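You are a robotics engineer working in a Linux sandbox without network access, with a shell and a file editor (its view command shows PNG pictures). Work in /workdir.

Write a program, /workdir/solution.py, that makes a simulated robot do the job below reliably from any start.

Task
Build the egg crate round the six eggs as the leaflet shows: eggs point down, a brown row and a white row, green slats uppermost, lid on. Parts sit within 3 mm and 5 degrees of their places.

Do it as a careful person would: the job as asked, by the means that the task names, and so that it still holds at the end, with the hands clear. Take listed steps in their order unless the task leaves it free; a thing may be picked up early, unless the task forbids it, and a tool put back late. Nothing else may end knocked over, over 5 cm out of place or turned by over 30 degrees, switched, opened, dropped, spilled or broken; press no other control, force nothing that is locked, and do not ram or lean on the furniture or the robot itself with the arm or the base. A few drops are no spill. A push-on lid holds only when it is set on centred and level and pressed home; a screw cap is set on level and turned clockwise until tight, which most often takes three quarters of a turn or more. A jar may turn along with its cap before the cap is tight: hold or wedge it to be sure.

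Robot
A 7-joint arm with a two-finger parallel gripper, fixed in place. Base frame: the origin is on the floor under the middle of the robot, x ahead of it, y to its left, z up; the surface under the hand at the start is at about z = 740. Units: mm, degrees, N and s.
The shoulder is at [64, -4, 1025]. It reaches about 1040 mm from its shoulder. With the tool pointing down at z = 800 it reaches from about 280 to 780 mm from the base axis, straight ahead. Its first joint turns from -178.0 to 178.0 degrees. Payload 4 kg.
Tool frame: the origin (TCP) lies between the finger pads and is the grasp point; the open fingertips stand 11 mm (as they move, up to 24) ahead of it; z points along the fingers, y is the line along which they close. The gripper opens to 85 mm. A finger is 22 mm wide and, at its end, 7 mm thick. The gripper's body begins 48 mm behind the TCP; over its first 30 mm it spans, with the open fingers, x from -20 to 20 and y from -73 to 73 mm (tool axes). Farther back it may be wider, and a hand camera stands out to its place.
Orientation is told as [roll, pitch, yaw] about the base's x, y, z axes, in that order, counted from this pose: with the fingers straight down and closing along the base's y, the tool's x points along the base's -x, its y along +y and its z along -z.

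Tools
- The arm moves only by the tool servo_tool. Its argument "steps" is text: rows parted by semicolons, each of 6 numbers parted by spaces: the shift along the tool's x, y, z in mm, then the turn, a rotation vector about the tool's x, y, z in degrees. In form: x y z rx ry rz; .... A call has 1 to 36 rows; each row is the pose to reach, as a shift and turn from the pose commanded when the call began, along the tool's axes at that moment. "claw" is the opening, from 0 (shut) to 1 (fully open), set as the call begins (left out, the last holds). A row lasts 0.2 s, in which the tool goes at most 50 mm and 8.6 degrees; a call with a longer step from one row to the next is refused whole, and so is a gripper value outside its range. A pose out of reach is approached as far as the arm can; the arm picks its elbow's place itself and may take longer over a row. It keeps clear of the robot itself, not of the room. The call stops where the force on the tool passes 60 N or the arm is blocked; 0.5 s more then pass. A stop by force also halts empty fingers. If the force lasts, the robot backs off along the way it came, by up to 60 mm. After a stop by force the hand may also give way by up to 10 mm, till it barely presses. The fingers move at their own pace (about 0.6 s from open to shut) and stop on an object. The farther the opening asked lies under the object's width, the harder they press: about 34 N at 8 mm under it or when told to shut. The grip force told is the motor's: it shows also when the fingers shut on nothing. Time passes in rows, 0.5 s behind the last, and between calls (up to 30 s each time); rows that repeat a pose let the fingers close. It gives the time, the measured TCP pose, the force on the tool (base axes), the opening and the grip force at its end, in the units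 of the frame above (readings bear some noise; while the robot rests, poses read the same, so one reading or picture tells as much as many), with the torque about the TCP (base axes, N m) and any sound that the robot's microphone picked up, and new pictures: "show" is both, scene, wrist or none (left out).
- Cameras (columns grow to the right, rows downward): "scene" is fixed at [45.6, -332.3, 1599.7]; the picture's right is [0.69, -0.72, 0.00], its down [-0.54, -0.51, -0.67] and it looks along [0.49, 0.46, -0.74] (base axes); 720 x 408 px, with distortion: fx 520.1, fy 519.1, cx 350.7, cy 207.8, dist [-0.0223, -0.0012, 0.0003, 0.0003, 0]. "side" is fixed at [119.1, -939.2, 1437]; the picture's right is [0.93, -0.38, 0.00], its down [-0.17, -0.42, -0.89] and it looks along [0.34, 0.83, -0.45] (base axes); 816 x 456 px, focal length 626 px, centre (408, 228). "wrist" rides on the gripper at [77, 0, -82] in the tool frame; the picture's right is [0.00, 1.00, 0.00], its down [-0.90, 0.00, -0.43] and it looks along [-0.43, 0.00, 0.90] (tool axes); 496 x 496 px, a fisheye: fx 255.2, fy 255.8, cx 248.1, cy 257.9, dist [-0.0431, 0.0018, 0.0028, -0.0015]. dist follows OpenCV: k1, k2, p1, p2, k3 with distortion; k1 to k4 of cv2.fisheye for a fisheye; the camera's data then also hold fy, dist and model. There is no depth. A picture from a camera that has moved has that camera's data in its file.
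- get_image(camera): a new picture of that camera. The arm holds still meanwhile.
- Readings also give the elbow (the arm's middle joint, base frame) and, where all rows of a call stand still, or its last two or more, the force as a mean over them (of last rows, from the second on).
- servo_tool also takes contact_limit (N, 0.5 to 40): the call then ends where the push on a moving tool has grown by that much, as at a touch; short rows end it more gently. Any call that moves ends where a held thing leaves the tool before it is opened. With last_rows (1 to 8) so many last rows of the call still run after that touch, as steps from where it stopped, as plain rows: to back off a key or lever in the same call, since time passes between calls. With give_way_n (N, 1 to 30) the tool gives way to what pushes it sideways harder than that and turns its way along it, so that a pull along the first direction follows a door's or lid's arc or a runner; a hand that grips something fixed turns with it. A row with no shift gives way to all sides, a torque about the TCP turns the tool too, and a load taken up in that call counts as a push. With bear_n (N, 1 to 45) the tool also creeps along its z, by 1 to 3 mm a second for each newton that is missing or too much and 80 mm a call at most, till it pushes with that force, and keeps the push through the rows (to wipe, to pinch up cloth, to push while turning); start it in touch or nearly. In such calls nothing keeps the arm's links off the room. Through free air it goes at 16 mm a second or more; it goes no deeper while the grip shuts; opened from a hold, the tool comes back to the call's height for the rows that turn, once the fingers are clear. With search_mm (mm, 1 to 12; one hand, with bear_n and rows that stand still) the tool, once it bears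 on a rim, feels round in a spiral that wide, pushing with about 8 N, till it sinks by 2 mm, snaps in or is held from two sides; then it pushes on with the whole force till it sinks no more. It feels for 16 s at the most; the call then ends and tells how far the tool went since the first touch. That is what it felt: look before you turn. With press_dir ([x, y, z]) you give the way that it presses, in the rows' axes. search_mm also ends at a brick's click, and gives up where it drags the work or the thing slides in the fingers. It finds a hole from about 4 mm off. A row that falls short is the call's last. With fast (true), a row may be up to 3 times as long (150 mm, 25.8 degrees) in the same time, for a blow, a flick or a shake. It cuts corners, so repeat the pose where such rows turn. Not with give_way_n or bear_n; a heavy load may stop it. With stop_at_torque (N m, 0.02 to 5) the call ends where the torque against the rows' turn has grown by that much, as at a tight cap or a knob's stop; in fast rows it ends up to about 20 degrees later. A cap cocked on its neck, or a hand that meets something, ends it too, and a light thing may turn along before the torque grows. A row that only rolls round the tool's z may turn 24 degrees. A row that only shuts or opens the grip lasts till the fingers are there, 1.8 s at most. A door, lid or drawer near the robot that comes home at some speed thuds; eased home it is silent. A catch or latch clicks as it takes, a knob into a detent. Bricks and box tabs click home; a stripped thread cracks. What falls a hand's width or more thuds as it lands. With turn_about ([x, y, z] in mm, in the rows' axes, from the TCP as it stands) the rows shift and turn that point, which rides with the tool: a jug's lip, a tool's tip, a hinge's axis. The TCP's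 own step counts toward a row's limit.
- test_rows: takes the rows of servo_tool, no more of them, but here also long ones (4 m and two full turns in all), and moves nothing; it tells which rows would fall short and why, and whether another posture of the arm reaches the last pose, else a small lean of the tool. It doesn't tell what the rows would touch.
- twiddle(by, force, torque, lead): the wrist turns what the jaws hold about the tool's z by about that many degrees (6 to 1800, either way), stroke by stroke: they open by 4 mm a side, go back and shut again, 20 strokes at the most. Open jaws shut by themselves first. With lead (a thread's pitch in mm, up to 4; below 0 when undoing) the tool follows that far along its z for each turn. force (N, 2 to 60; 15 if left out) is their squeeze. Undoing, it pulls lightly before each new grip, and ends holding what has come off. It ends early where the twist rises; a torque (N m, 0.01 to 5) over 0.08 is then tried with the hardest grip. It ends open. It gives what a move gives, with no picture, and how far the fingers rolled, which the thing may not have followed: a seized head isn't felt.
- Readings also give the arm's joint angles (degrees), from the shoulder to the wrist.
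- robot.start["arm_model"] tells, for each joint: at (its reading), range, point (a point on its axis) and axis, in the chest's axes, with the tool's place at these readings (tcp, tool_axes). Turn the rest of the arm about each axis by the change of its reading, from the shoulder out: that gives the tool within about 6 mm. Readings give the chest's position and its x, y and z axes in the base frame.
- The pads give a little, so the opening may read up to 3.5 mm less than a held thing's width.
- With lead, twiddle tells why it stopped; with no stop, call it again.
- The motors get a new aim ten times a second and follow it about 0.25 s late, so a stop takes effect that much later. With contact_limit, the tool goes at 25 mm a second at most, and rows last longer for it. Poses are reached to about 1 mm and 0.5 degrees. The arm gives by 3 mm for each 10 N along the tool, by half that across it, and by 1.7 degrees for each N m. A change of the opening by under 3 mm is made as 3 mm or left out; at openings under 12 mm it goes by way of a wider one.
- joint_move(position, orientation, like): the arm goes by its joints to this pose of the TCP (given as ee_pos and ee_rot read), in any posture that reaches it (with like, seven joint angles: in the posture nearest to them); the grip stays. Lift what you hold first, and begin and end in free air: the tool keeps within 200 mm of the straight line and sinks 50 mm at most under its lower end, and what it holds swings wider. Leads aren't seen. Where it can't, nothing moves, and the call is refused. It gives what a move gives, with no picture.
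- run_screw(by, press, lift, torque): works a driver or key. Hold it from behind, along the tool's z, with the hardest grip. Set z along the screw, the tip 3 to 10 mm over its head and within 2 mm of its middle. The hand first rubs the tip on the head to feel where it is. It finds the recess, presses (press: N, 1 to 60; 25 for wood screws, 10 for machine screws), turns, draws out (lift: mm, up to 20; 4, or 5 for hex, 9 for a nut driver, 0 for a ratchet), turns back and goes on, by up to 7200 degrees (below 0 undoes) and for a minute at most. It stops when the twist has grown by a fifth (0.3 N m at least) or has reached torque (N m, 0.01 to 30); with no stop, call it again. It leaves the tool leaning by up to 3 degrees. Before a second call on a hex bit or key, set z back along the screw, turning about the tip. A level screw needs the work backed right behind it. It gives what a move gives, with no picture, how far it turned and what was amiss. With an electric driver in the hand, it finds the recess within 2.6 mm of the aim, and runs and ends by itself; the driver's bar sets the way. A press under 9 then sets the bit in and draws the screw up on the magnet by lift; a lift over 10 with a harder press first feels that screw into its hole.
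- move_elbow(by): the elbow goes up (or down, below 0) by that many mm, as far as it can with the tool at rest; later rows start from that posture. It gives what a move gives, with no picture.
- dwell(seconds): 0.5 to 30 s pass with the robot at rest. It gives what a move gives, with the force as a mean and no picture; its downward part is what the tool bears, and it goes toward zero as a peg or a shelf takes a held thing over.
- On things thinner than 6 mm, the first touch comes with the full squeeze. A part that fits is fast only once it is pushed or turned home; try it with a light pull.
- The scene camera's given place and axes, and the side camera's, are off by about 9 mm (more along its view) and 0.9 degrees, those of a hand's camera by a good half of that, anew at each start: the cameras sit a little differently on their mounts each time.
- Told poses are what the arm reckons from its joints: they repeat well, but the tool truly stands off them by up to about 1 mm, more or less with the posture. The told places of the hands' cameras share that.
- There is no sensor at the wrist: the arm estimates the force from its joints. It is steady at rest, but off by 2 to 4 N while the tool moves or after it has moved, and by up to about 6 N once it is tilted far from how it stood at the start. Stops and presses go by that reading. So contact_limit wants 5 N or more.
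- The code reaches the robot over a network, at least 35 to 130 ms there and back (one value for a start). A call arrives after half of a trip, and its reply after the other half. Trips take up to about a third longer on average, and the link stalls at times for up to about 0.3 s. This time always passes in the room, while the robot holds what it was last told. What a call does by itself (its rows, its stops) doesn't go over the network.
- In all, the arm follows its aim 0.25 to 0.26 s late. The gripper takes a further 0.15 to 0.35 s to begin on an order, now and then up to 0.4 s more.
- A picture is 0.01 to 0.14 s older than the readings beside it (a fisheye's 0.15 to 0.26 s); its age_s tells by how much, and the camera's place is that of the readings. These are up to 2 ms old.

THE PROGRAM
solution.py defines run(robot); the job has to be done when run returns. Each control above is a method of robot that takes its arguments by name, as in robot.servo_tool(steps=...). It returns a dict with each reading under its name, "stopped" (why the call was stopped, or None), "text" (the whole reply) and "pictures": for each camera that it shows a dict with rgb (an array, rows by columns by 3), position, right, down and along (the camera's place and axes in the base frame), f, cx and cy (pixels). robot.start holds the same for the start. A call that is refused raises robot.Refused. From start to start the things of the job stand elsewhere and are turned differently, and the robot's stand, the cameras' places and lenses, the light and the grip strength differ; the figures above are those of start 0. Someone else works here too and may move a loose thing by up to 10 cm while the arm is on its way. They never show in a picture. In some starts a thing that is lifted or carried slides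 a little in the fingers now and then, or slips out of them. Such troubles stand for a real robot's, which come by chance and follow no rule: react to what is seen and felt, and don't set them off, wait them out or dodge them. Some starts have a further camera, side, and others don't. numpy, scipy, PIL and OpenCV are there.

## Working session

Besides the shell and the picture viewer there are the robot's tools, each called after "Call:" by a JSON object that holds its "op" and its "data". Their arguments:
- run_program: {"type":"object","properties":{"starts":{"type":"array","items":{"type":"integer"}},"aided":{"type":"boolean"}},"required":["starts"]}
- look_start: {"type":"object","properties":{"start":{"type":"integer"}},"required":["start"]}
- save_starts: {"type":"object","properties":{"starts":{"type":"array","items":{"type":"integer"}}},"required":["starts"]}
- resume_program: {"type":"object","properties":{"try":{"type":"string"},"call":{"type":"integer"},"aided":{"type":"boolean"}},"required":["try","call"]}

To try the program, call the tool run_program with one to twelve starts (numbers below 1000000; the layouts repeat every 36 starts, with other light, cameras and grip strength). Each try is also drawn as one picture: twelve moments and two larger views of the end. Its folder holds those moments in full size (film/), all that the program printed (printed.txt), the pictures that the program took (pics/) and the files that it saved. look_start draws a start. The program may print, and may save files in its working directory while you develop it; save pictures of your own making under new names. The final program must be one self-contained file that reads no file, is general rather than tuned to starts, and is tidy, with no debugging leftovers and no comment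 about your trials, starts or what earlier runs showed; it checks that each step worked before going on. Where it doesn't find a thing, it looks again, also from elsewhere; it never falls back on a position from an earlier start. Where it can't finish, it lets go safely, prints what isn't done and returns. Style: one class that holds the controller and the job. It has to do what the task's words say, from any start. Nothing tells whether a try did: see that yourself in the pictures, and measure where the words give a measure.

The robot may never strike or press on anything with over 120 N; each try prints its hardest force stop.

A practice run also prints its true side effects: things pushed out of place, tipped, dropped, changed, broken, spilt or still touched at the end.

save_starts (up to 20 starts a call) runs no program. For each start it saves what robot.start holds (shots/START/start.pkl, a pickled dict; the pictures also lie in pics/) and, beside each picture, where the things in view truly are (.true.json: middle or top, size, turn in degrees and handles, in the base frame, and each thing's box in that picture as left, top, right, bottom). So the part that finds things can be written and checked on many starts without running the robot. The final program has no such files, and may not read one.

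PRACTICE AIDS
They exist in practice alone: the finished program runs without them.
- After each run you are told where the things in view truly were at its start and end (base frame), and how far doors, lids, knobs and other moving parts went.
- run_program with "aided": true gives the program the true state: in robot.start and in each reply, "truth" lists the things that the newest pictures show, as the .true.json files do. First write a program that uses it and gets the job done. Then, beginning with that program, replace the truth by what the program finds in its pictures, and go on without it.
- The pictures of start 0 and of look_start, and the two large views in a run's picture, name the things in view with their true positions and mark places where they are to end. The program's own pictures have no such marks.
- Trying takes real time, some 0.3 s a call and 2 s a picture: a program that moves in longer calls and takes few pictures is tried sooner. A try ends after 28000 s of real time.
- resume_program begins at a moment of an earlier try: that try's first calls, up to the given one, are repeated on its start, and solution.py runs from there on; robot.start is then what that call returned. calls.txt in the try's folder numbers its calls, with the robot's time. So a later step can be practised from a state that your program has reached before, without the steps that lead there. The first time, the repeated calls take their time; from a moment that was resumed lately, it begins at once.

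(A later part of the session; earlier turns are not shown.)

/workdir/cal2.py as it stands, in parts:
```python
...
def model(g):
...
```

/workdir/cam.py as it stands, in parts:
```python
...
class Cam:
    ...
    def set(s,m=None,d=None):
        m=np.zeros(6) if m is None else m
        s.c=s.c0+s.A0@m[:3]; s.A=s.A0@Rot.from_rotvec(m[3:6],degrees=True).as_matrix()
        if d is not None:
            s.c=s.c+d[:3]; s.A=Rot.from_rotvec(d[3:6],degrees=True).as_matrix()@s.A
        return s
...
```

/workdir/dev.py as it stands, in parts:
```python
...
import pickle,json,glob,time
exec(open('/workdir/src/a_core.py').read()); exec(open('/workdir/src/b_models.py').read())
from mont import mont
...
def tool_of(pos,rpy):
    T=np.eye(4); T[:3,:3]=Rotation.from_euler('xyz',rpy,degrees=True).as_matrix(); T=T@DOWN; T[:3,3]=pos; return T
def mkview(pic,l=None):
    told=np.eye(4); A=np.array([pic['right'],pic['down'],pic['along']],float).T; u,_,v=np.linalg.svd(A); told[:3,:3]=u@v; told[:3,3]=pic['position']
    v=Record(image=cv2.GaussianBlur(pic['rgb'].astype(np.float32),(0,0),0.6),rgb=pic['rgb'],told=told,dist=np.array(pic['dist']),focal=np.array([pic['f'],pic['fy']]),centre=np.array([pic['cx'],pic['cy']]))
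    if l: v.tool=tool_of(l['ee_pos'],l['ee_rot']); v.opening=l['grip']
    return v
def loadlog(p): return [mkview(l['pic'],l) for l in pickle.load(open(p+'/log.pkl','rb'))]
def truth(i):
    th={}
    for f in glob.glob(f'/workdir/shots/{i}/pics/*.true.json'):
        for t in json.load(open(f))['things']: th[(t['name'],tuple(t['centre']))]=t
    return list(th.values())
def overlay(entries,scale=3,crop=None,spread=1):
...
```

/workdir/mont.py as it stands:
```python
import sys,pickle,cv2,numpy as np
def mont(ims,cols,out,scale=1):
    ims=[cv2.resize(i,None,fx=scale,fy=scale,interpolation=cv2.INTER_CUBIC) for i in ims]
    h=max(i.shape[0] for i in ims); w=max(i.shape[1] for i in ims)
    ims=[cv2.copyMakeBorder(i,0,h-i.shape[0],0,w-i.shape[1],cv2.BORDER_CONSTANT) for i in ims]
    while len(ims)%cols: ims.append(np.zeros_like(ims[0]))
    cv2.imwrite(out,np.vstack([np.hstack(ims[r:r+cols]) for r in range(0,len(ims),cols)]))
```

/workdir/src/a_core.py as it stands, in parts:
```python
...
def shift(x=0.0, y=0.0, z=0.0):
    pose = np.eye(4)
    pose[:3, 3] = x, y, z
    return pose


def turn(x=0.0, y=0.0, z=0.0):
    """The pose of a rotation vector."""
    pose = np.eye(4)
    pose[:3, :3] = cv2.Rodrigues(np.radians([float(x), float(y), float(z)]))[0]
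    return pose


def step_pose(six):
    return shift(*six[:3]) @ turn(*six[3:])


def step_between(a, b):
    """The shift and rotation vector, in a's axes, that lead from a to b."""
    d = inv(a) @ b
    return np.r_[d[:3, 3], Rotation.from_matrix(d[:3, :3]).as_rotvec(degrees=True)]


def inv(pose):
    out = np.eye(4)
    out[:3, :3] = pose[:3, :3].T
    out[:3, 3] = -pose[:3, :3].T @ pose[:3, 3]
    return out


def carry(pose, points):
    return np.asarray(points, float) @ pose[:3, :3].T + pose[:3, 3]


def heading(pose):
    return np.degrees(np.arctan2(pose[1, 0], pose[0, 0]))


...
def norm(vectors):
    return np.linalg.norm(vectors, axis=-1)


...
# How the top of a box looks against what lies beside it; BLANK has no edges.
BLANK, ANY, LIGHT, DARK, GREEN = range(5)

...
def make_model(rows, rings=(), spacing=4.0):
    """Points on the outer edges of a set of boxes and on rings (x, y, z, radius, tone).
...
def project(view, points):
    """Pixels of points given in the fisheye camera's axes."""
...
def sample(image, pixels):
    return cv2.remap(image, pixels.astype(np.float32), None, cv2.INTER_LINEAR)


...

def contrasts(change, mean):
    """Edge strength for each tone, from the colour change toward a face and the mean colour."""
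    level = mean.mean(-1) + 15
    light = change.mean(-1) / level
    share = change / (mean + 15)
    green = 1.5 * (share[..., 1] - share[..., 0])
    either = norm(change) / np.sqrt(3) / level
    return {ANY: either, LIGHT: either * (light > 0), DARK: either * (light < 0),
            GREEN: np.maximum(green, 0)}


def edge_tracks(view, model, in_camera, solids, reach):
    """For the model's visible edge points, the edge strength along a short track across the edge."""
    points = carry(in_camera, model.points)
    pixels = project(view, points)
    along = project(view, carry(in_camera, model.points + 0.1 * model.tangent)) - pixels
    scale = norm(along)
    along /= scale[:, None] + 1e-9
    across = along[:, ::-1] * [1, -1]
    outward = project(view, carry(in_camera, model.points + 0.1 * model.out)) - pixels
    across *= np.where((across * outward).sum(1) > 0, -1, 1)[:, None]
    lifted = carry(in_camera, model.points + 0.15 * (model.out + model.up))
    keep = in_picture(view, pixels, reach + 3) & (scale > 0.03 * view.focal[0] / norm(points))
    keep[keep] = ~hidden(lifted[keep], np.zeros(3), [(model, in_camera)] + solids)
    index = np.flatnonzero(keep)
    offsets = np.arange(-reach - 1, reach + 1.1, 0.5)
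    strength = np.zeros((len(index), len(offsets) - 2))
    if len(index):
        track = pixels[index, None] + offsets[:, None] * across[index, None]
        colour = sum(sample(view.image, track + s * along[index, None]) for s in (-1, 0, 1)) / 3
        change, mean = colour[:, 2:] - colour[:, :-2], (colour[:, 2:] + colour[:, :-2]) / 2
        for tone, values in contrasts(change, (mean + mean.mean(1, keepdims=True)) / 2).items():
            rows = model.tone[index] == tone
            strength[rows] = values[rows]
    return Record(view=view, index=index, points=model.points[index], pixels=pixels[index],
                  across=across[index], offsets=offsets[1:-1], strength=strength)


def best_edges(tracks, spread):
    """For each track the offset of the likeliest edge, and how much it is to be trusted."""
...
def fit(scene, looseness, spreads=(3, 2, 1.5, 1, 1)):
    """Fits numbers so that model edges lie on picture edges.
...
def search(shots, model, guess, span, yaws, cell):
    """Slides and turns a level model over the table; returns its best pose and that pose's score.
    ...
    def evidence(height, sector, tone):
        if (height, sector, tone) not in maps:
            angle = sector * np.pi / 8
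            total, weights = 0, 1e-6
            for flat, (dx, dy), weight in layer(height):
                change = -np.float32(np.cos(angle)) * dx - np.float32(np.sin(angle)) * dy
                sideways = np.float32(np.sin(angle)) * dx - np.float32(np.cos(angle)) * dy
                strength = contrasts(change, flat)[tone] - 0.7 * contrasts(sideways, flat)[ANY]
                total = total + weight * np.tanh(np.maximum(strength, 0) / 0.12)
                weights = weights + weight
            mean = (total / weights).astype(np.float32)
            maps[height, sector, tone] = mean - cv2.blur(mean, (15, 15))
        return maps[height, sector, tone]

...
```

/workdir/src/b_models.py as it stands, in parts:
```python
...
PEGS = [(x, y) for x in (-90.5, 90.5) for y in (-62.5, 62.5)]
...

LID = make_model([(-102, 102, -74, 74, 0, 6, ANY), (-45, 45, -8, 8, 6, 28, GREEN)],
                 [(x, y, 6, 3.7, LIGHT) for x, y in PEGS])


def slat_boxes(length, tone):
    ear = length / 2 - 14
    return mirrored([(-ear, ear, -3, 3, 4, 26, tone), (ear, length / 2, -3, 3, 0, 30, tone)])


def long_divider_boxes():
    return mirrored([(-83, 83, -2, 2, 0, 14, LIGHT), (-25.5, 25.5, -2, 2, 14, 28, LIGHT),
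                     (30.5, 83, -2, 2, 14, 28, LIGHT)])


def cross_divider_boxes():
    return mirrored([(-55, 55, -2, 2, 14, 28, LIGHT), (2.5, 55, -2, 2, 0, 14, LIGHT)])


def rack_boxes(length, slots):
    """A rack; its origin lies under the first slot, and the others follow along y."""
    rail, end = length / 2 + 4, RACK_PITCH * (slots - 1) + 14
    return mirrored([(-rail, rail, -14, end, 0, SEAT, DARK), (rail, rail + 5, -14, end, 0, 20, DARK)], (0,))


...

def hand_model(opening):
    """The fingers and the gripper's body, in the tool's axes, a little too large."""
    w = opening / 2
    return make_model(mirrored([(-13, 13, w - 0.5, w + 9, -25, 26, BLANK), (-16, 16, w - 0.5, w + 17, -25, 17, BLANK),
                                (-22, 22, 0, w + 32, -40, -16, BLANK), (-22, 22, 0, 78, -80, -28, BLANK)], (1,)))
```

```bash
cd /workdir; cat > t4.py <<'E'
from dev import *
for i in range(0,24,3):
    d=pickle.load(open(f'shots/{i}/start.pkl','rb')); v=mkview(d['pictures']['wrist']); T=tool_of(d['ee_pos'],d['ee_rot'])
    print(i,step_between(T,v.told),d['ee_rot'],v.focal,v.centre,v.rgb.shape)
for s in range(1,7):
    for v in loadlog(f'runs/007_start{s}'): print(s,step_between(v.tool,v.told))
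E
python3 t4.py; cat runs/007_start1/pics/004_wrist.json; cat runs/007_start1/calls.txt | cut -c1-250
```

```text
0 [ 76.9   -0.1  -82.7  -19.96 -19.97  88.47] [0.0, 0.0, 0.0] [255.2 255.8] [248.1 257.9] (496, 496, 3)
3 [ 74.8    0.2  -78.2  -19.87 -19.94  88.33] [0.0, 0.0, 0.0] [255.2 255.8] [248.1 257.9] (496, 496, 3)
6 [ 76.7   -0.23 -82.7  -19.85 -19.99  88.35] [0.0, 0.0, -0.1] [255.2 255.8] [248.1 257.9] (496, 496, 3)
9 [ 76.9    0.17 -83.2  -19.98 -20.03  88.28] [0.0, 0.0, -0.1] [255.2 255.8] [248.1 257.9] (496, 496, 3)
12 [ 77.2   -0.2  -83.4  -20.15 -20.03  88.41] [0.0, 0.0, 0.0] [255.2 255.8] [248.1 257.9] (496, 496, 3)
15 [ 76.96  -0.08 -83.23 -20.04 -19.97  88.37] [-0.1, -0.1, -0.1] [255.2 255.8] [248.1 257.9] (496, 496, 3)
18 [ 77.1    0.2  -82.8  -19.98 -19.96  88.4 ] [0.0, 0.0, 0.0] [255.2 255.8] [248.1 257.9] (496, 496, 3)
21 [ 76.8    0.23 -82.9  -20.   -19.86  88.42] [0.0, 0.0, -0.2] [255.2 255.8] [248.1 257.9] (496, 496, 3)
1 [ 77.22  -0.23 -82.52 -20.03 -19.96  88.39]
1 [ 77.18  -0.32 -82.11 -20.03 -19.93  88.44]
1 [ 77.37  -0.1  -82.22 -20.07 -20.02  88.37]
2 [ 77.73   0.15 -82.96 -20.08 -19.98  88.39]
2 [ 77.54  -0.18 -83.03 -20.05 -19.93  88.36]
2 [ 77.45   0.02 -83.07 -20.09 -19.97  88.35]
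3 [ 75.54  -0.18 -78.1  -20.11 -20.06  88.37]
3 [ 75.22  -0.57 -78.11 -20.13 -20.09  88.3 ]
3 [ 75.35  -0.25 -78.16 -20.16 -20.06  88.35]
4 [ 77.88   0.2  -82.94 -19.87 -19.98  88.37]
4 [ 77.53   0.13 -82.86 -19.96 -19.91  88.38]
4 [ 77.59  -0.37 -82.73 -19.96 -19.93  88.4 ]
5 [ 77.15  -0.07 -82.19 -19.95 -20.02  88.29]
5 [ 77.16  -0.14 -82.   -19.98 -20.09  88.28]
5 [ 77.32  -0.02 -82.15 -19.93 -20.1   88.35]
6 [ 77.34  -0.08 -83.09 -20.08 -19.99  88.32]
6 [ 77.17   0.26 -82.46 -20.23 -19.98  88.39]
6 [ 77.41  -0.12 -82.77 -20.11 -19.97  88.32]
{"position": [520.1, 560.3, 1100.7], "right": [-0.0026, -1.0, 0.0024], "down": [-0.995, 0.0028, 0.0992], "along": [-0.0992, -0.0022, -0.995], "f": 255.2, "cx": 248.1, "cy": 257.9, "fy": 255.8, "dist": [-0.0431, 0.0018, 0.0028, -0.0015], "model": "fisheye", "age_s": 0.199}1 4.6 s servo_tool
2 6.0 s servo_tool
3 6.0 s get_image
4 8.6 s servo_tool
5 8.7 s get_image
6 11.4 s servo_tool
7 11.5 s get_image
```

```bash
cd /workdir; cat >> dev.py <<'E'
from collections import defaultdict
def groups(P,M,reach=5,spread=2,minn=12):
    G=defaultdict(list)
    for v,T,sol in P:
        t=edge_tracks(v,M,T,sol,reach); o,w=best_edges(t,spread)
        for k,i in enumerate(t.index):
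            if w[k]<0.7: continue
            p=M.points[i]; a=int(np.abs(M.tangent[i]).argmax())
            key=('ring',) if np.abs(M.out[i]).max()<0.9999 else ('xyz'[a],)+tuple(float(round(abs(p[j]),1)) for j in range(3) if j!=a)
            J=[((project(v,carry(T,p+0.1*e))-t.pixels[k])@t.across[k])/0.1 for e in (M.out[i],M.up[i])]
            G[key].append((J[0],J[1],o[k]))
    for key in sorted(G,key=str):
        A=np.array(G[key]); w=np.ones(len(A))
        if len(A)<minn: continue
        for _ in range(8):
            x=np.linalg.solve((A[:,:2].T*w)@A[:,:2]+np.eye(2)*.1,(A[:,:2].T*w)@A[:,2]); r=A[:,2]-A[:,:2]@x; w=1/(1+(r/.5)**2)**2
        print('  ',key,len(A),'out %.2f up %.2f'%tuple(x),'mad %.2f'%np.median(abs(r)))
E
cat > t5.py <<'E'
from dev import *
V=loadlog('runs/005_start0'); hand=hand_model(0); m0=np.load('m0.npy')
for v in V: v.cam=v.told@step_pose(m0)
def multi(idx,M,T0,solids,loose=[5,5,2,1,1,3],spreads=(3,2,1.5,1,1)):
    def scene(x):
        return [(V[i],M,inv(V[i].cam)@T0@step_pose(x),[(m,inv(V[i].cam)@p) for m,p in solids+[(hand,V[i].tool)]]) for i in idx]
    r=fit(scene,loose,spreads); T=T0@step_pose(r.numbers)
    print(T[:3,3],round(heading(T),2),r.numbers[3:5],np.round(r.shares,2)); return T,scene(r.numbers)
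ims=[]
idx=[24,28,33,34,35,36]
p,sc=search([(V[i],V[i].cam,[(hand,V[i].tool)]) for i in idx],LID,shift(635,690,740.6),30,np.arange(0,25),1.5)
T,S=multi(idx,LID,p,[]); groups([(e[0],e[2],e[3]) for e in S],LID,8,4); ims+=[overlay([S[3]]),overlay([S[0]])]
for L,idx,org,yaw,last in ((165,[24,25,26,27,28,29,30,31,32,37],(541,463),-88,[long_divider_boxes()]),(109,[38,39,40,41,42,43,44,45],(548,38),-86,[cross_divider_boxes()]*2)):
    parts=[slat_boxes(L,LIGHT)]*2+[slat_boxes(L,GREEN)]*2+last
    R=shift(*org,740.6)@turn(z=yaw); Ms=[make_model(b,spacing=3) for b in parts]; Ts=[R@shift(0,44*i,8) for i in range(len(parts))]
    rk=make_model(rack_boxes(L,len(parts))); E=[]
    for i,M in enumerate(Ms):
        Ts[i],S=multi(idx,M,Ts[i],[(rk,R)]+[(Ms[j],Ts[j]) for j in range(len(Ms)) if j!=i]); E.append(S)
        if i in(0,2,4): groups([(e[0],e[2],e[3]) for e in S],M)
    T,S=multi(idx,rk,R,list(zip(Ms,Ts))); groups([(e[0],e[2],e[3]) for e in S],rk,8,4); E.append(S)
    ims+=[overlay([s[k] for s in E],2.2) for k in (2,5)]
mont(ims,3,'v/m.png',0.8)
E
python3 t5.py
```

```text
[639.3  689.38 741.65] 11.95 [-0.39  0.15] [0.73 0.78 0.79 0.69 0.8  0.5 ]
   ('ring',) 152 out 0.58 up 0.45 mad 0.23
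   ('x', 74.0, 0.0) 153 out -0.27 up -6.59 mad 0.11
   ('x', 74.0, 6.0) 499 out -0.39 up 0.37 mad 0.19
   ('x', 8.0, 28.0) 191 out -0.18 up -3.37 mad 0.54
   ('y', 102.0, 0.0) 89 out -0.38 up 0.18 mad 0.17
   ('y', 102.0, 6.0) 339 out 0.04 up -0.08 mad 0.37
   ('y', 45.0, 28.0) 38 out 0.66 up -2.25 mad 1.00
   ('y', 86.8, 6.0) 19 out 0.86 up -0.17 mad 0.30
   ('y', 94.2, 6.0) 19 out 0.04 up -0.23 mad 0.41
   ('z', 45.0, 8.0) 84 out 0.05 up -1.71 mad 0.95
[540.16 462.69 748.42] -88.5 [-0.1  -0.08] [0.25 0.56 0.   0.   0.7  0.86 0.47 0.6  0.83 0.84]
   ('x', 3.0, 26.0) 640 out 0.24 up -0.32 mad 0.37
   ('x', 3.0, 30.0) 123 out 0.16 up -0.75 mad 0.44
   ('x', 3.0, 4.0) 299 out 0.14 up -0.34 mad 0.34
   ('y', 68.5, 30.0) 24 out 1.84 up 0.36 mad 0.43
   ('y', 82.5, 30.0) 18 out 0.55 up -1.34 mad 0.50
   ('z', 68.5, 3.0) 28 out 0.56 up 0.08 mad 0.66
   ('z', 82.5, 3.0) 84 out 0.30 up -0.85 mad 0.67
[584.29 464.18 748.52] -88.52 [-0.16 -0.01] [0.53 0.49 1.   0.   0.73 0.84 0.76 0.51 0.71 0.79]
[628.54 465.43 748.88] -88.26 [0.05 0.53] [0.27 0.2  0.63 1.   0.5  0.68 0.39 0.4  0.52 0.59]
   ('x', 3.0, 0.0) 37 out 0.20 up -2.28 mad 1.29
   ('x', 3.0, 26.0) 415 out 0.32 up -0.52 mad 0.40
   ('x', 3.0, 30.0) 104 out 0.16 up -0.90 mad 0.39
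   ('x', 3.0, 4.0) 304 out -0.69 up 3.07 mad 0.34
   ('y', 82.5, 30.0) 28 out 0.05 up -1.32 mad 0.56
   ('z', 68.5, 3.0) 30 out 0.70 up -0.50 mad 0.98
   ('z', 82.5, 3.0) 96 out -0.48 up 0.00 mad 0.68
[672.85 466.83 748.99] -88.45 [0.52 0.1 ] [0.41 0.31 0.49 0.46 0.32 0.59 0.57 0.54 0.39 0.38]
[716.47 468.59 748.25] -87.99 [0.15 0.46] [0.42 0.36 0.4  0.4  0.   0.5  0.5  0.36 0.71 0.12]
   ('x', 2.0, 0.0) 41 out -0.32 up 1.05 mad 1.03
   ('x', 2.0, 14.0) 20 out -0.01 up 0.22 mad 0.26
   ('x', 2.0, 28.0) 308 out -0.15 up -0.11 mad 0.26
   ('z', 25.5, 2.0) 59 out -0.07 up -0.51 mad 0.47
   ('z', 30.5, 2.0) 75 out 0.08 up -1.07 mad 0.62
   ('z', 83.0, 2.0) 84 out 0.67 up -0.84 mad 1.19
[540.03 463.15 738.63] -88.53 [ 0.14 -0.14] [0.49 0.27 0.38 0.37 0.75 0.64 0.38 0.34 0.69 0.65]
   ('x', 14.0, 0.0) 139 out -0.02 up -3.94 mad 0.32
   ('x', 14.0, 20.0) 24 out -0.21 up -0.10 mad 0.34
   ('x', 14.0, 8.0) 241 out 0.05 up -3.82 mad 0.44
   ('x', 190.0, 8.0) 25 out -0.42 up 1.02 mad 0.14
   ('y', 86.5, 20.0) 323 out 1.43 up -1.41 mad 1.57
   ('y', 91.5, 20.0) 538 out -0.12 up 0.24 mad 0.37
   ('z', 86.5, 14.0) 24 out -1.22 up -0.03 mad 0.29
   ('z', 91.5, 14.0) 26 out -2.38 up -0.27 mad 0.31
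[547.97  38.31 749.14] -85.89 [-0.73 -0.12] [0.54 0.39 0.69 0.72 0.25 0.79 0.   0.48]
   ('x', 3.0, 0.0) 51 out -0.67 up -0.44 mad 2.03
   ('x', 3.0, 26.0) 232 out 0.08 up -0.01 mad 0.14
   ('x', 3.0, 30.0) 87 out 0.07 up -0.38 mad 0.21
   ('x', 3.0, 4.0) 124 out 0.12 up -0.56 mad 0.30
   ('y', 40.5, 30.0) 15 out 1.29 up -1.31 mad 0.32
   ('y', 54.5, 30.0) 16 out -0.23 up -0.14 mad 0.27
   ('z', 40.5, 3.0) 22 out 0.68 up 0.28 mad 0.76
   ('z', 54.5, 3.0) 101 out 0.31 up -0.79 mad 0.43
[591.89  41.49 749.3 ] -85.98 [-0.47 -0.06] [0.75 0.67 0.63 0.73 0.69 0.82 0.   0.55]
[635.88  44.59 749.37] -85.85 [ 0.11 -0.42] [0.63 0.55 0.55 0.42 0.37 0.57 0.65 0.26]
   ('x', 3.0, 0.0) 63 out -0.31 up -2.01 mad 0.94
   ('x', 3.0, 26.0) 297 out 0.28 up -0.45 mad 0.31
   ('x', 3.0, 30.0) 106 out 0.21 up -1.06 mad 0.41
   ('x', 3.0, 4.0) 132 out 0.05 up -0.65 mad 0.25
   ('y', 54.5, 30.0) 28 out -0.13 up -0.68 mad 0.47
   ('z', 40.5, 3.0) 27 out 0.47 up 0.01 mad 0.54
   ('z', 54.5, 3.0) 119 out -0.18 up -0.19 mad 0.63
[679.89  47.68 749.1 ] -86.03 [ 0.18 -0.31] [0.63 0.55 0.57 0.44 0.41 0.54 0.36 0.46]
[724.18  50.76 748.08] -85.83 [0.67 0.17] [0.88 0.84 0.81 0.72 0.64 0.65 0.58 0.58]
   ('x', 2.0, 28.0) 403 out 0.00 up -0.01 mad 0.27
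   ('y', 55.0, 28.0) 14 out 0.04 up -0.24 mad 0.36
   ('z', 2.5, 2.0) 39 out -0.45 up -0.13 mad 0.92
   ('z', 55.0, 2.0) 103 out -0.28 up -0.24 mad 0.68
[768.35  54.   747.87] -85.49 [0.46 0.29] [0.64 0.2  0.5  0.44 0.82 0.   0.43 0.  ]
[548.2   37.93 739.39] -85.94 [-0.08  1.3 ] [0.36 0.46 0.5  0.32 0.41 0.36 0.59 0.22]
   ('x', 14.0, 0.0) 31 out -1.63 up -1.45 mad 0.97
   ('x', 14.0, 8.0) 57 out 0.76 up -2.22 mad 0.55
   ('x', 234.0, 20.0) 14 out 0.22 up -0.22 mad 0.35
   ('x', 234.0, 8.0) 17 out -0.03 up 0.07 mad 0.37
   ('y', 58.5, 20.0) 421 out 0.96 up -2.71 mad 1.64
   ('y', 63.5, 0.0) 114 out -0.19 up 0.60 mad 0.19
   ('y', 63.5, 20.0) 672 out -0.32 up 0.39 mad 0.78
   ('z', 58.5, 14.0) 12 out 0.19 up -0.18 mad 0.94
   ('z', 63.5, 14.0) 14 out 0.03 up -2.29 mad 0.26
```

View /workdir/v/m.png

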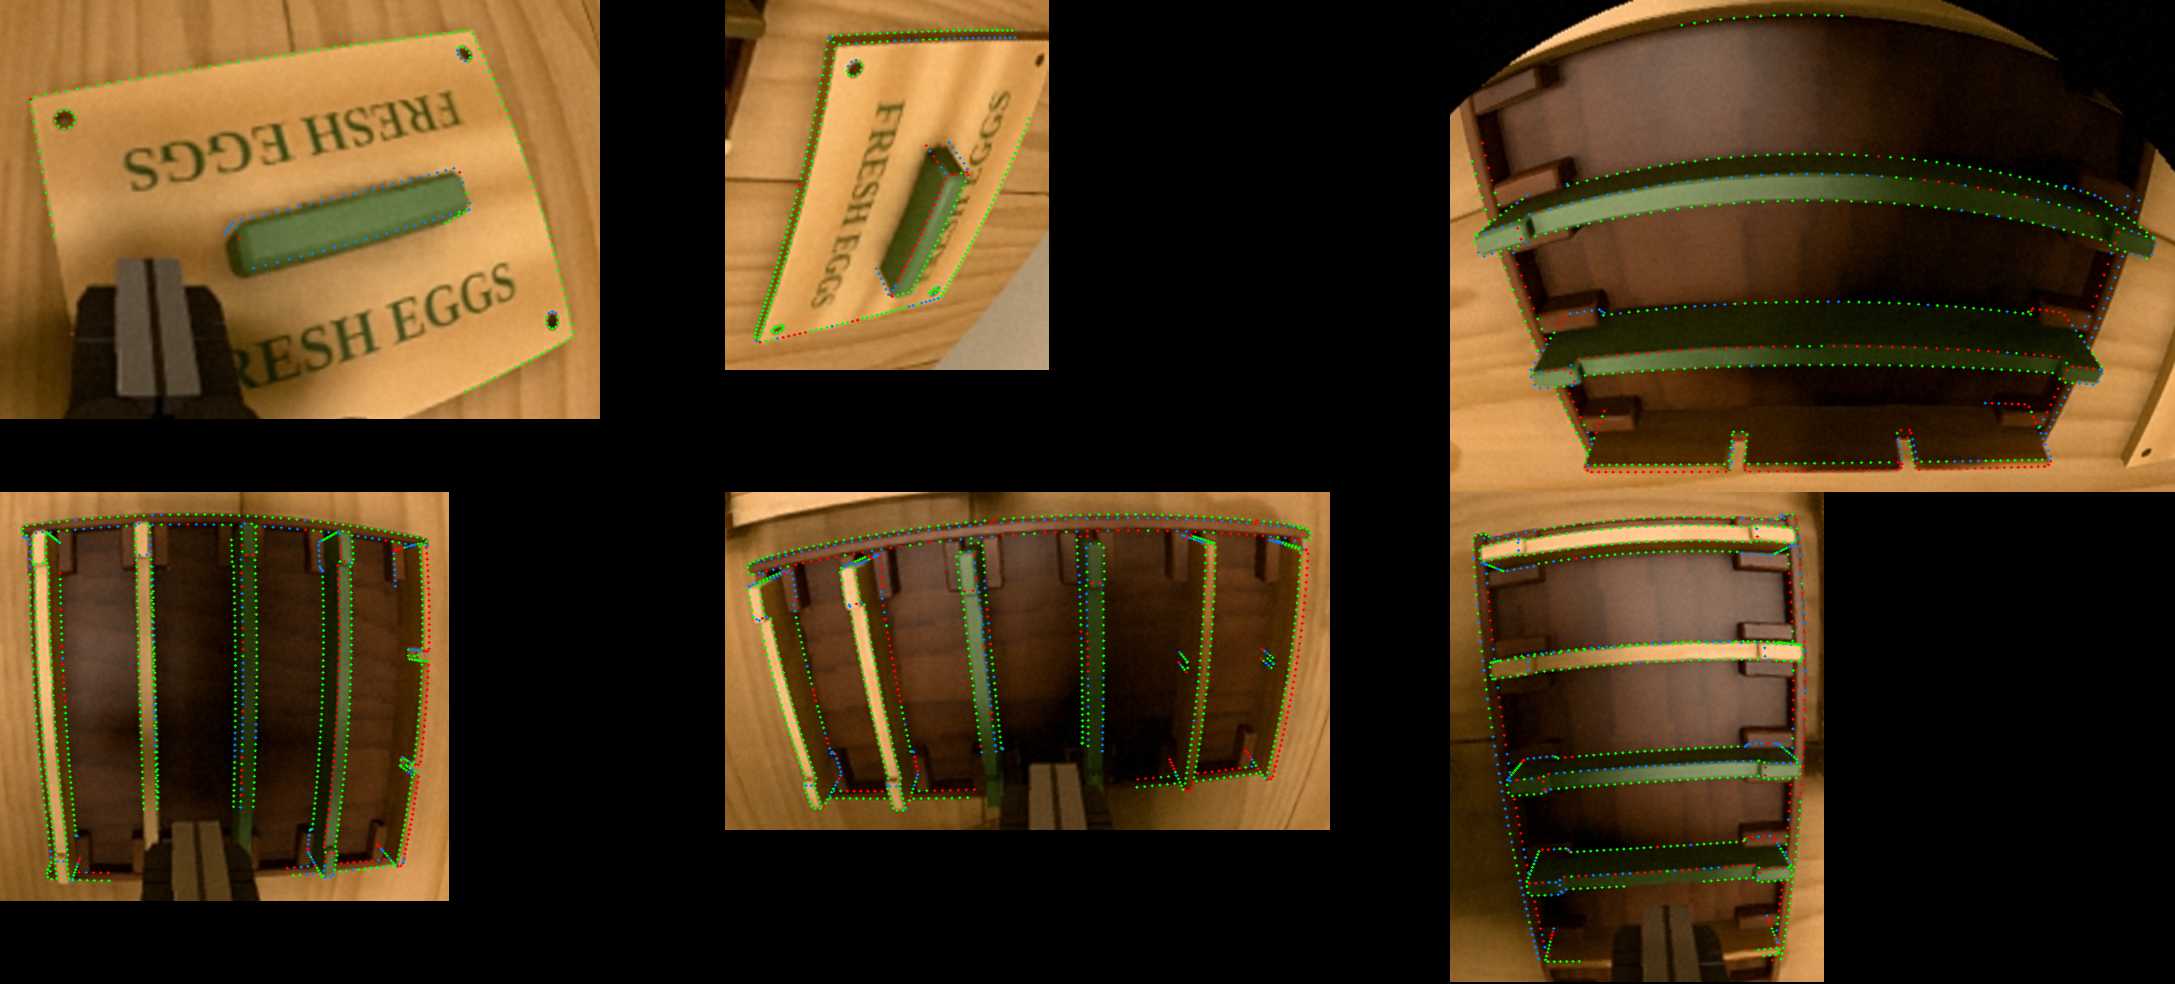

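```bash
cd /workdir; python3 - <<'E'
import re
s=open('src/b_models.py').read()
s=s.replace("ear = length / 2 - 14","ear = length / 2 - 15")
s=s.replace("""LID = make_model([(-102, 102, -74, 74, 0, 6, ANY), (-45, 45, -8, 8, 6, 28, GREEN)],
                 [(x, y, 6, 3.7, LIGHT) for x, y in PEGS])
""","""LID = make_model([(-102, 102, -74, 74, 0, 8, ANY), (-45, 45, -8, 8, 8, 26, GREEN)],
                 [(x, y, 8, 3.2, LIGHT) for x, y in PEGS])
""")
s=s.replace('''def hand_model(''','''def egg_outline(eye, fat=0.13, radius=21.5):
    """The outline of an upright egg, seen from an eye given in the egg's axes."""
    a = np.radians(np.linspace(-80, 80, 65))
    r = np.cos(a) * (1 + fat * np.sin(a))
    r, z = r * radius / r.max(), 28 * (1 + np.sin(a))
    around = np.radians(np.arange(0, 360, 6))[:, None]
    radial = np.stack([np.cos(around), np.sin(around), 0 * around], -1)
    points = r[:, None] * radial + z[:, None] * [0, 0, 1]
    normals = np.gradient(z)[:, None] * radial - np.gradient(r)[:, None] * [0, 0, 1]
    normals /= norm(normals)[..., None]
    grazing = np.abs((normals * (eye - points)).sum(-1)).argmin(1)
    points, normals = (v[np.arange(len(around)), grazing] for v in (points, normals))
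    tangent = np.cross(normals, eye - points)
    none = np.zeros((0, 3))
    return Record(low=none, high=none, points=points, tangent=tangent / norm(tangent)[:, None], out=normals,
                  up=0 * normals, tone=np.full(len(points), ANY), top=np.ones(len(points), bool))


def hand_model(''')
open('src/b_models.py','w').write(s)
E
cat > t6.py <<'E'
from dev import *
V=loadlog('runs/005_start0'); hand=hand_model(0); m0=np.load('m0.npy')
for v in V: v.cam=v.told@step_pose(m0)
eggs=[t['centre'] for t in truth(0) if 'egg' in t['name'] and 'frame' not in t['name']]; print(eggs,[t['size'] for t in truth(0)])
idx=[38,39,40,43,44,45,46,47,48,49]
blk=make_model([(-22,22,-22,22,10,50,BLANK),(-15,15,-15,15,50,57,BLANK)])
ims=[]
for fat in (0.05,0.1,0.15,0.2):
  for rad in (21.5,):
    print(fat,rad); E=[]
    for e in eggs:
        T0=shift(e[0],e[1],748.6)
        Ms={i:egg_outline(carry(inv(T0),V[i].cam[:3,3]),fat,rad) for i in idx}
        sol=[(blk,shift(o[0],o[1],748.6)) for o in eggs if o is not e]
        def scene(x): return [(V[i],Ms[i],inv(V[i].cam)@T0@shift(*x),[(m,inv(V[i].cam)@p) for m,p in sol+[(hand,V[i].tool)]]) for i in idx]
        r=fit(scene,[3,3,3]); S=scene(r.numbers); E.append(S)
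        res=[]
        for en in S:
            t=edge_tracks(*en,3); o,w=best_edges(t,1.5); res+=list(o[w>.7])
        print('  ',r.numbers,'med %.2f mad %.2f'%(np.median(res),np.median(np.abs(res))),np.round(r.shares,2))
    if fat==0.15: ims=[overlay([S[k] for S in E],3) for k in (0,7,8,9)]
mont(ims,2,'v/m.png',0.8)
E
python3 t6.py
```

```text
[[502.0, -154.0, 776.0], [568.0, -117.0, 776.0], [635.0, -80.0, 776.0], [540.0, -221.0, 776.0]] [[196.0, 140.0, 93.0], [165.0, 6.0, 30.0], [109.0, 6.0, 30.0], [165.0, 6.0, 30.0], [109.0, 6.0, 30.0], [165.0, 6.0, 30.0], [109.0, 6.0, 30.0], [165.0, 6.0, 30.0], [109.0, 6.0, 30.0], [166.0, 4.0, 28.0], [110.0, 4.0, 28.0], [110.0, 4.0, 28.0], [43.0, 43.0, 56.0], [43.0, 43.0, 56.0], [43.0, 43.0, 56.0], [43.0, 43.0, 56.0]]
0.05 21.5
   [0.49 0.1  2.39] med -0.06 mad 0.19 [0.62 0.   0.   0.   0.   0.   0.6  0.64 0.   0.44]
   [0.48 0.16 1.53] med -0.13 mad 0.30 [0.86 0.6  0.   0.73 0.   0.6  0.99 0.74 0.64 0.75]
   [-0.1   0.52  1.99] med -0.03 mad 0.33 [0.66 0.65 0.   0.43 0.87 0.19 0.72 0.74 0.85 0.78]
   [-0.33  0.8   1.73] med -0.08 mad 0.23 [0.89 0.   0.   0.   0.   0.   0.5  0.65 0.65 0.8 ]
0.1 21.5
   [0.66 0.3  1.9 ] med -0.05 mad 0.23 [0.64 0.   0.   0.   0.   0.   0.61 0.63 0.   0.37]
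   [0.56 0.26 1.  ] med -0.16 mad 0.29 [0.87 0.6  0.   0.71 0.   0.65 0.99 0.86 0.61 0.75]
   [-0.12  0.52  1.2 ] med -0.07 mad 0.32 [0.66 0.65 0.   0.45 1.   0.62 0.73 0.73 0.85 0.79]
   [-0.02  1.1   1.6 ] med -0.13 mad 0.24 [0.85 0.   0.   0.   0.   0.   0.46 0.65 0.72 0.81]
0.15 21.5
   [0.92 0.68 1.71] med -0.05 mad 0.24 [0.66 0.   0.   0.   0.   0.   0.61 0.64 0.   0.25]
   [0.65 0.45 0.82] med -0.15 mad 0.27 [0.88 0.61 0.   0.52 0.   0.63 0.99 0.91 0.36 0.58]
   [-0.12  0.56  0.71] med -0.08 mad 0.29 [0.65 0.64 0.   0.43 0.88 0.58 0.76 0.75 0.66 0.67]
   [0.25 1.39 1.44] med -0.20 mad 0.32 [0.8  0.   0.   0.   0.   0.   0.44 0.51 0.53 0.81]
0.2 21.5
   [1.21 0.98 1.33] med -0.07 mad 0.31 [0.66 0.   0.   0.   0.   0.   0.62 0.61 0.   0.24]
   [0.72 0.68 0.75] med -0.11 mad 0.34 [0.84 0.6  0.   0.34 0.   0.57 0.99 0.92 0.2  0.44]
   [-0.17  0.58  0.05] med -0.24 mad 0.41 [0.63 0.51 0.   0.46 0.63 0.49 0.76 0.75 0.62 0.61]
   [0.42 1.64 1.28] med -0.27 mad 0.41 [0.81 0.   0.   0.   0.   0.   0.47 0.32 0.4  0.76]
```

View /workdir/v/m.png

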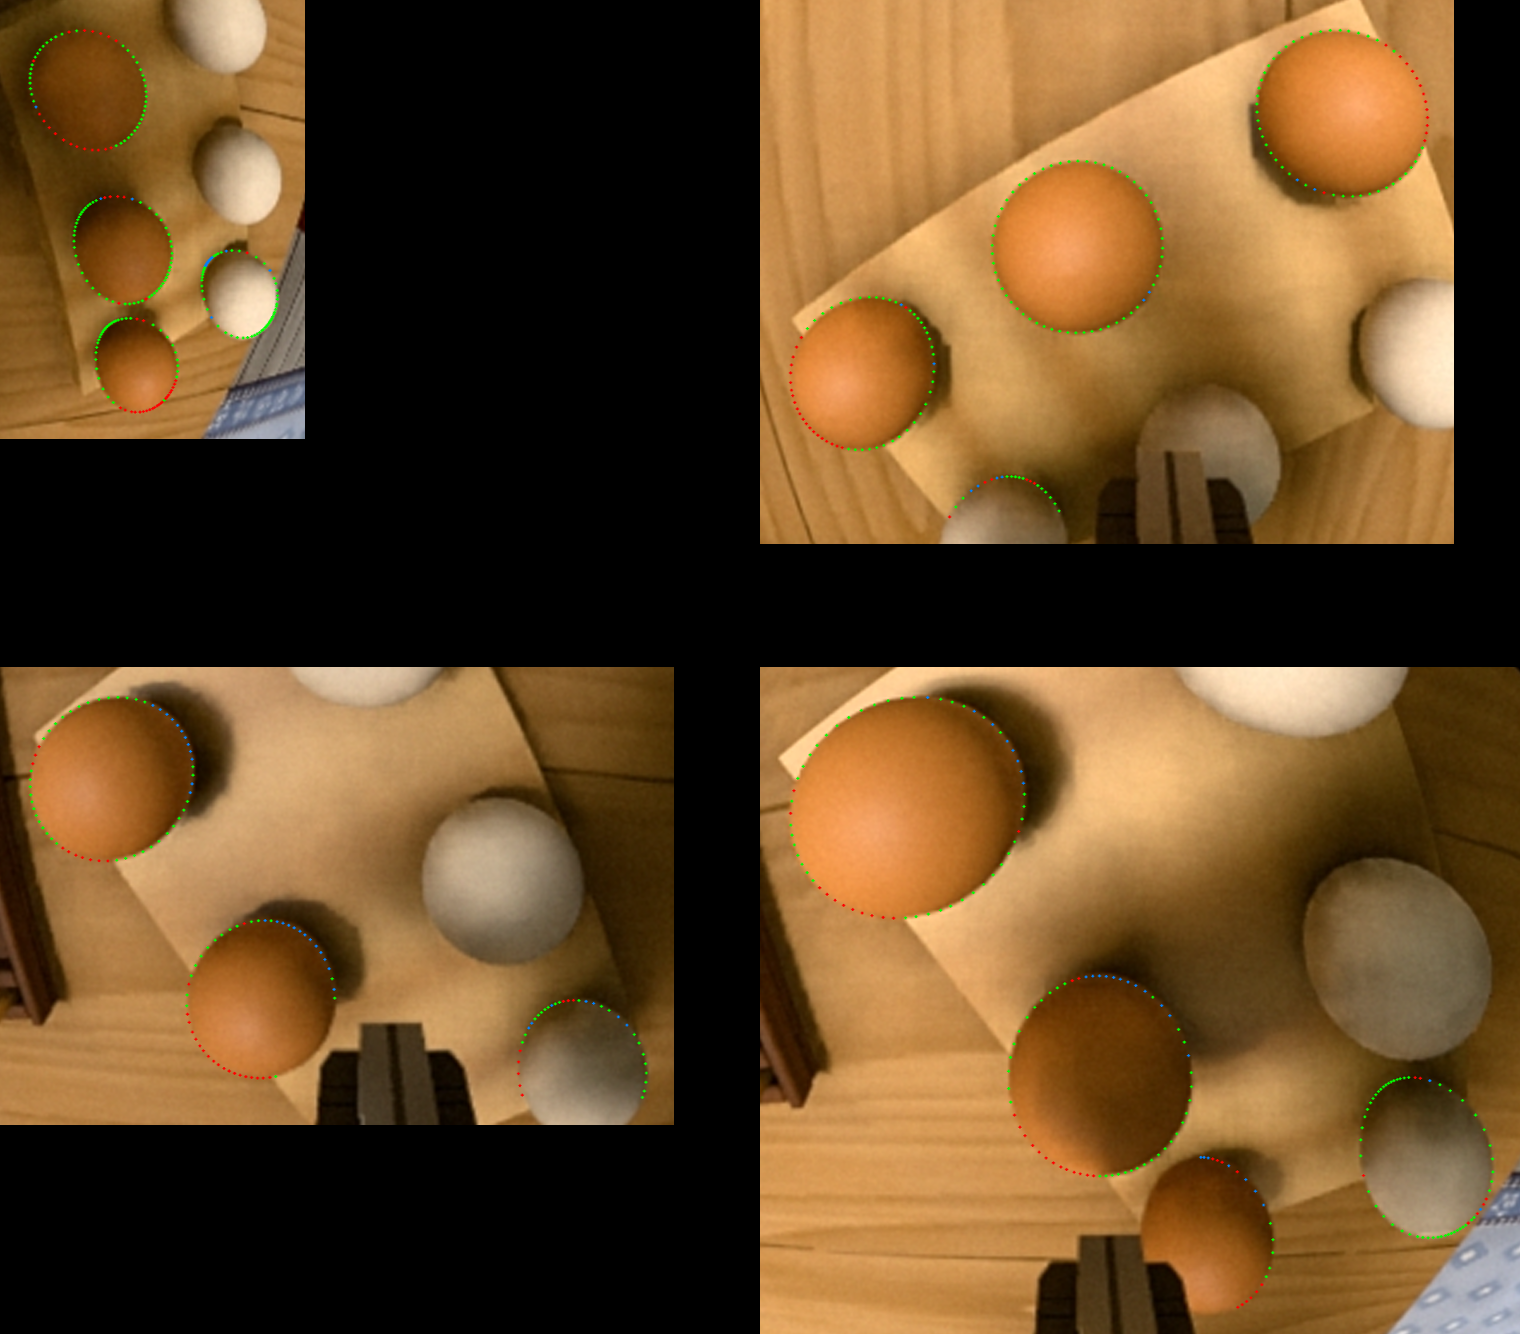

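```bash
cd /workdir; python3 - <<'E'
s=open('src/a_core.py').read()
old=s[s.index("def contrasts("):s.index("def edge_tracks(")]
new='''def contrast(change, mean, tone):
    """The strength of an edge, from the colour change toward a face of this tone and the mean colour."""
    level = mean.mean(-1) + 15
    light = change.mean(-1) / level
    share = change / (mean + 15)
    green = share[..., 1] - share[..., 0]
    either = np.sqrt(light ** 2 + green ** 2)
    if tone == GREEN:
        return np.maximum(1.5 * green, 0.5 * either * (light > 0))
    if tone == SHELL:
        return np.sqrt((0.5 * light) ** 2 + (3 * green) ** 2 + (share[..., 2] - share[..., 1]) ** 2)
    return either if tone == ANY else either * ((light > 0) == (tone == LIGHT))


'''
s=s.replace(old,new)
s=s.replace("BLANK, ANY, LIGHT, DARK, GREEN = range(5)","BLANK, ANY, LIGHT, DARK, GREEN, SHELL = range(6)")
s=s.replace('''        for tone, values in contrasts(change, (mean + mean.mean(1, keepdims=True)) / 2).items():
            rows = model.tone[index] == tone
            strength[rows] = values[rows]
''','''        mean = (mean + mean.mean(1, keepdims=True)) / 2
        for tone in set(model.tone[index]):
            rows = model.tone[index] == tone
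            strength[rows] = contrast(change[rows], mean[rows], tone)
''')
s=s.replace("contrasts(change, flat)[tone] - 0.7 * contrasts(sideways, flat)[ANY]","contrast(change, flat, tone) - 0.7 * contrast(sideways, flat, ANY)")
open('src/a_core.py','w').write(s)
s=open('src/b_models.py').read()
s=s.replace('''    r = np.cos(a) * (1 + fat * np.sin(a))
    r, z = r * radius / r.max(), 28 * (1 + np.sin(a))
''','''    r, z = radius * np.cos(a), fat + np.sin(a) * np.where(a > 0, 56 - fat, fat)
''').replace("tone=np.full(len(points), ANY)","tone=np.full(len(points), SHELL)")
open('src/b_models.py','w').write(s)
E
sed -i 's/for fat in (0.05,0.1,0.15,0.2)/for fat in (28,30,32,34)/; s/fat==0.15/fat==32/' t6.py; python3 t6.py
cat > t7.py <<'E'
from dev import *
from cam import Cam
import dev
# lid pose in all saved starts, from the fixed cameras
def proj(view,P):
    x=P[...,:2]/P[...,2:]; r2=(x*x).sum(-1,keepdims=True)
    return x*(1+view.dist[0]*r2+view.dist[1]*r2*r2)*view.focal+view.centre
dev.project=proj; dev.in_picture=lambda v,p,margin=6:(p[...,0]>margin)&(p[...,1]>margin)&(p[...,0]<v.image.shape[1]-margin)&(p[...,1]<v.image.shape[0]-margin)
ims=[]
for i in range(24):
    d=pickle.load(open(f'shots/{i}/start.pkl','rb')); row=[]
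    for c in ('side','scene'):
        pic=dict(d['pictures'][c]); pic.setdefault('fy',pic['f']); pic.setdefault('dist',[0]*5); v=mkview(pic)
        g=np.stack(np.meshgrid(np.arange(380,900,2.),np.arange(560,860,2.),[752.],indexing='ij'),-1)[:,:,0]
        im=sample(v.rgb,proj(v,carry(inv(v.told),g)))[::-1,::-1,::-1].copy(); 
        for x in (500,600,700,800): cv2.line(im,(0,(900-x)//2),(6,(900-x)//2),(255,255,255))
        cv2.putText(im,str(i),(20,12),0,.45,(255,255,255)); row.append(im)
    ims.append(np.hstack(row))
mont(ims,6,'v/a.png')
E
python3 t7.py
```

```text
[[502.0, -154.0, 776.0], [568.0, -117.0, 776.0], [635.0, -80.0, 776.0], [540.0, -221.0, 776.0]] [[196.0, 140.0, 93.0], [165.0, 6.0, 30.0], [109.0, 6.0, 30.0], [165.0, 6.0, 30.0], [109.0, 6.0, 30.0], [165.0, 6.0, 30.0], [109.0, 6.0, 30.0], [165.0, 6.0, 30.0], [109.0, 6.0, 30.0], [166.0, 4.0, 28.0], [110.0, 4.0, 28.0], [110.0, 4.0, 28.0], [43.0, 43.0, 56.0], [43.0, 43.0, 56.0], [43.0, 43.0, 56.0], [43.0, 43.0, 56.0]]
28 21.5
   [-0.32 -0.39  2.05] med 0.09 mad 0.34 [0.93 0.   0.   0.   0.   0.   0.93 0.81 0.   0.57]
   [0.34 0.06 2.03] med -0.05 mad 0.41 [0.93 0.64 0.   0.93 0.   0.26 1.   0.8  0.6  0.72]
   [-0.1   0.67  2.77] med -0.04 mad 0.44 [0.84 0.73 0.   0.84 0.13 0.2  0.93 0.65 0.86 0.9 ]
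   [-0.65  0.53  1.87] med 0.02 mad 0.35 [0.83 0.   0.   0.   0.   0.   0.6  0.58 0.77 0.72]
30 21.5
   [-0.07 -0.21  1.7 ] med 0.12 mad 0.29 [0.95 0.   0.   0.   0.   0.   0.95 0.81 0.   0.7 ]
   [0.44 0.24 1.62] med 0.01 mad 0.31 [0.97 0.68 0.   0.94 0.   0.3  1.   0.9  0.73 0.9 ]
   [-0.18  0.62  1.94] med -0.01 mad 0.38 [0.84 0.83 0.   0.81 0.17 0.39 0.95 0.8  0.87 0.89]
   [-0.47  0.74  1.65] med -0.03 mad 0.29 [0.78 0.   0.   0.   0.   0.   0.59 0.59 0.78 0.82]
32 21.5
   [ 0.09 -0.04  1.26] med 0.09 mad 0.25 [0.96 0.   0.   0.   0.   0.   0.97 0.8  0.   0.81]
   [0.49 0.3  0.95] med 0.04 mad 0.30 [0.95 0.61 0.   0.93 0.   0.65 1.   0.98 0.66 0.9 ]
   [-0.18  0.57  1.15] med -0.03 mad 0.33 [0.83 0.78 0.   0.86 0.33 0.58 0.96 0.93 0.88 0.88]
   [-0.41  0.94  1.4 ] med 0.01 mad 0.26 [0.73 0.   0.   0.   0.   0.   0.62 0.57 0.74 0.87]
34 21.5
   [0.14 0.09 0.67] med 0.17 mad 0.28 [0.85 0.26 0.   0.   0.   0.   0.98 0.78 0.   0.94]
   [0.64 0.48 0.7 ] med 0.15 mad 0.36 [0.93 0.61 0.   0.8  0.   0.61 0.98 1.   0.68 0.8 ]
   [-0.22  0.55  0.37] med -0.04 mad 0.43 [0.83 0.63 0.   0.89 0.33 0.48 0.91 0.95 0.83 0.7 ]
   [-0.05  1.18  1.29] med 0.09 mad 0.35 [0.75 0.   0.   0.   0.   0.   0.64 0.57 0.6  0.8 ]
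```

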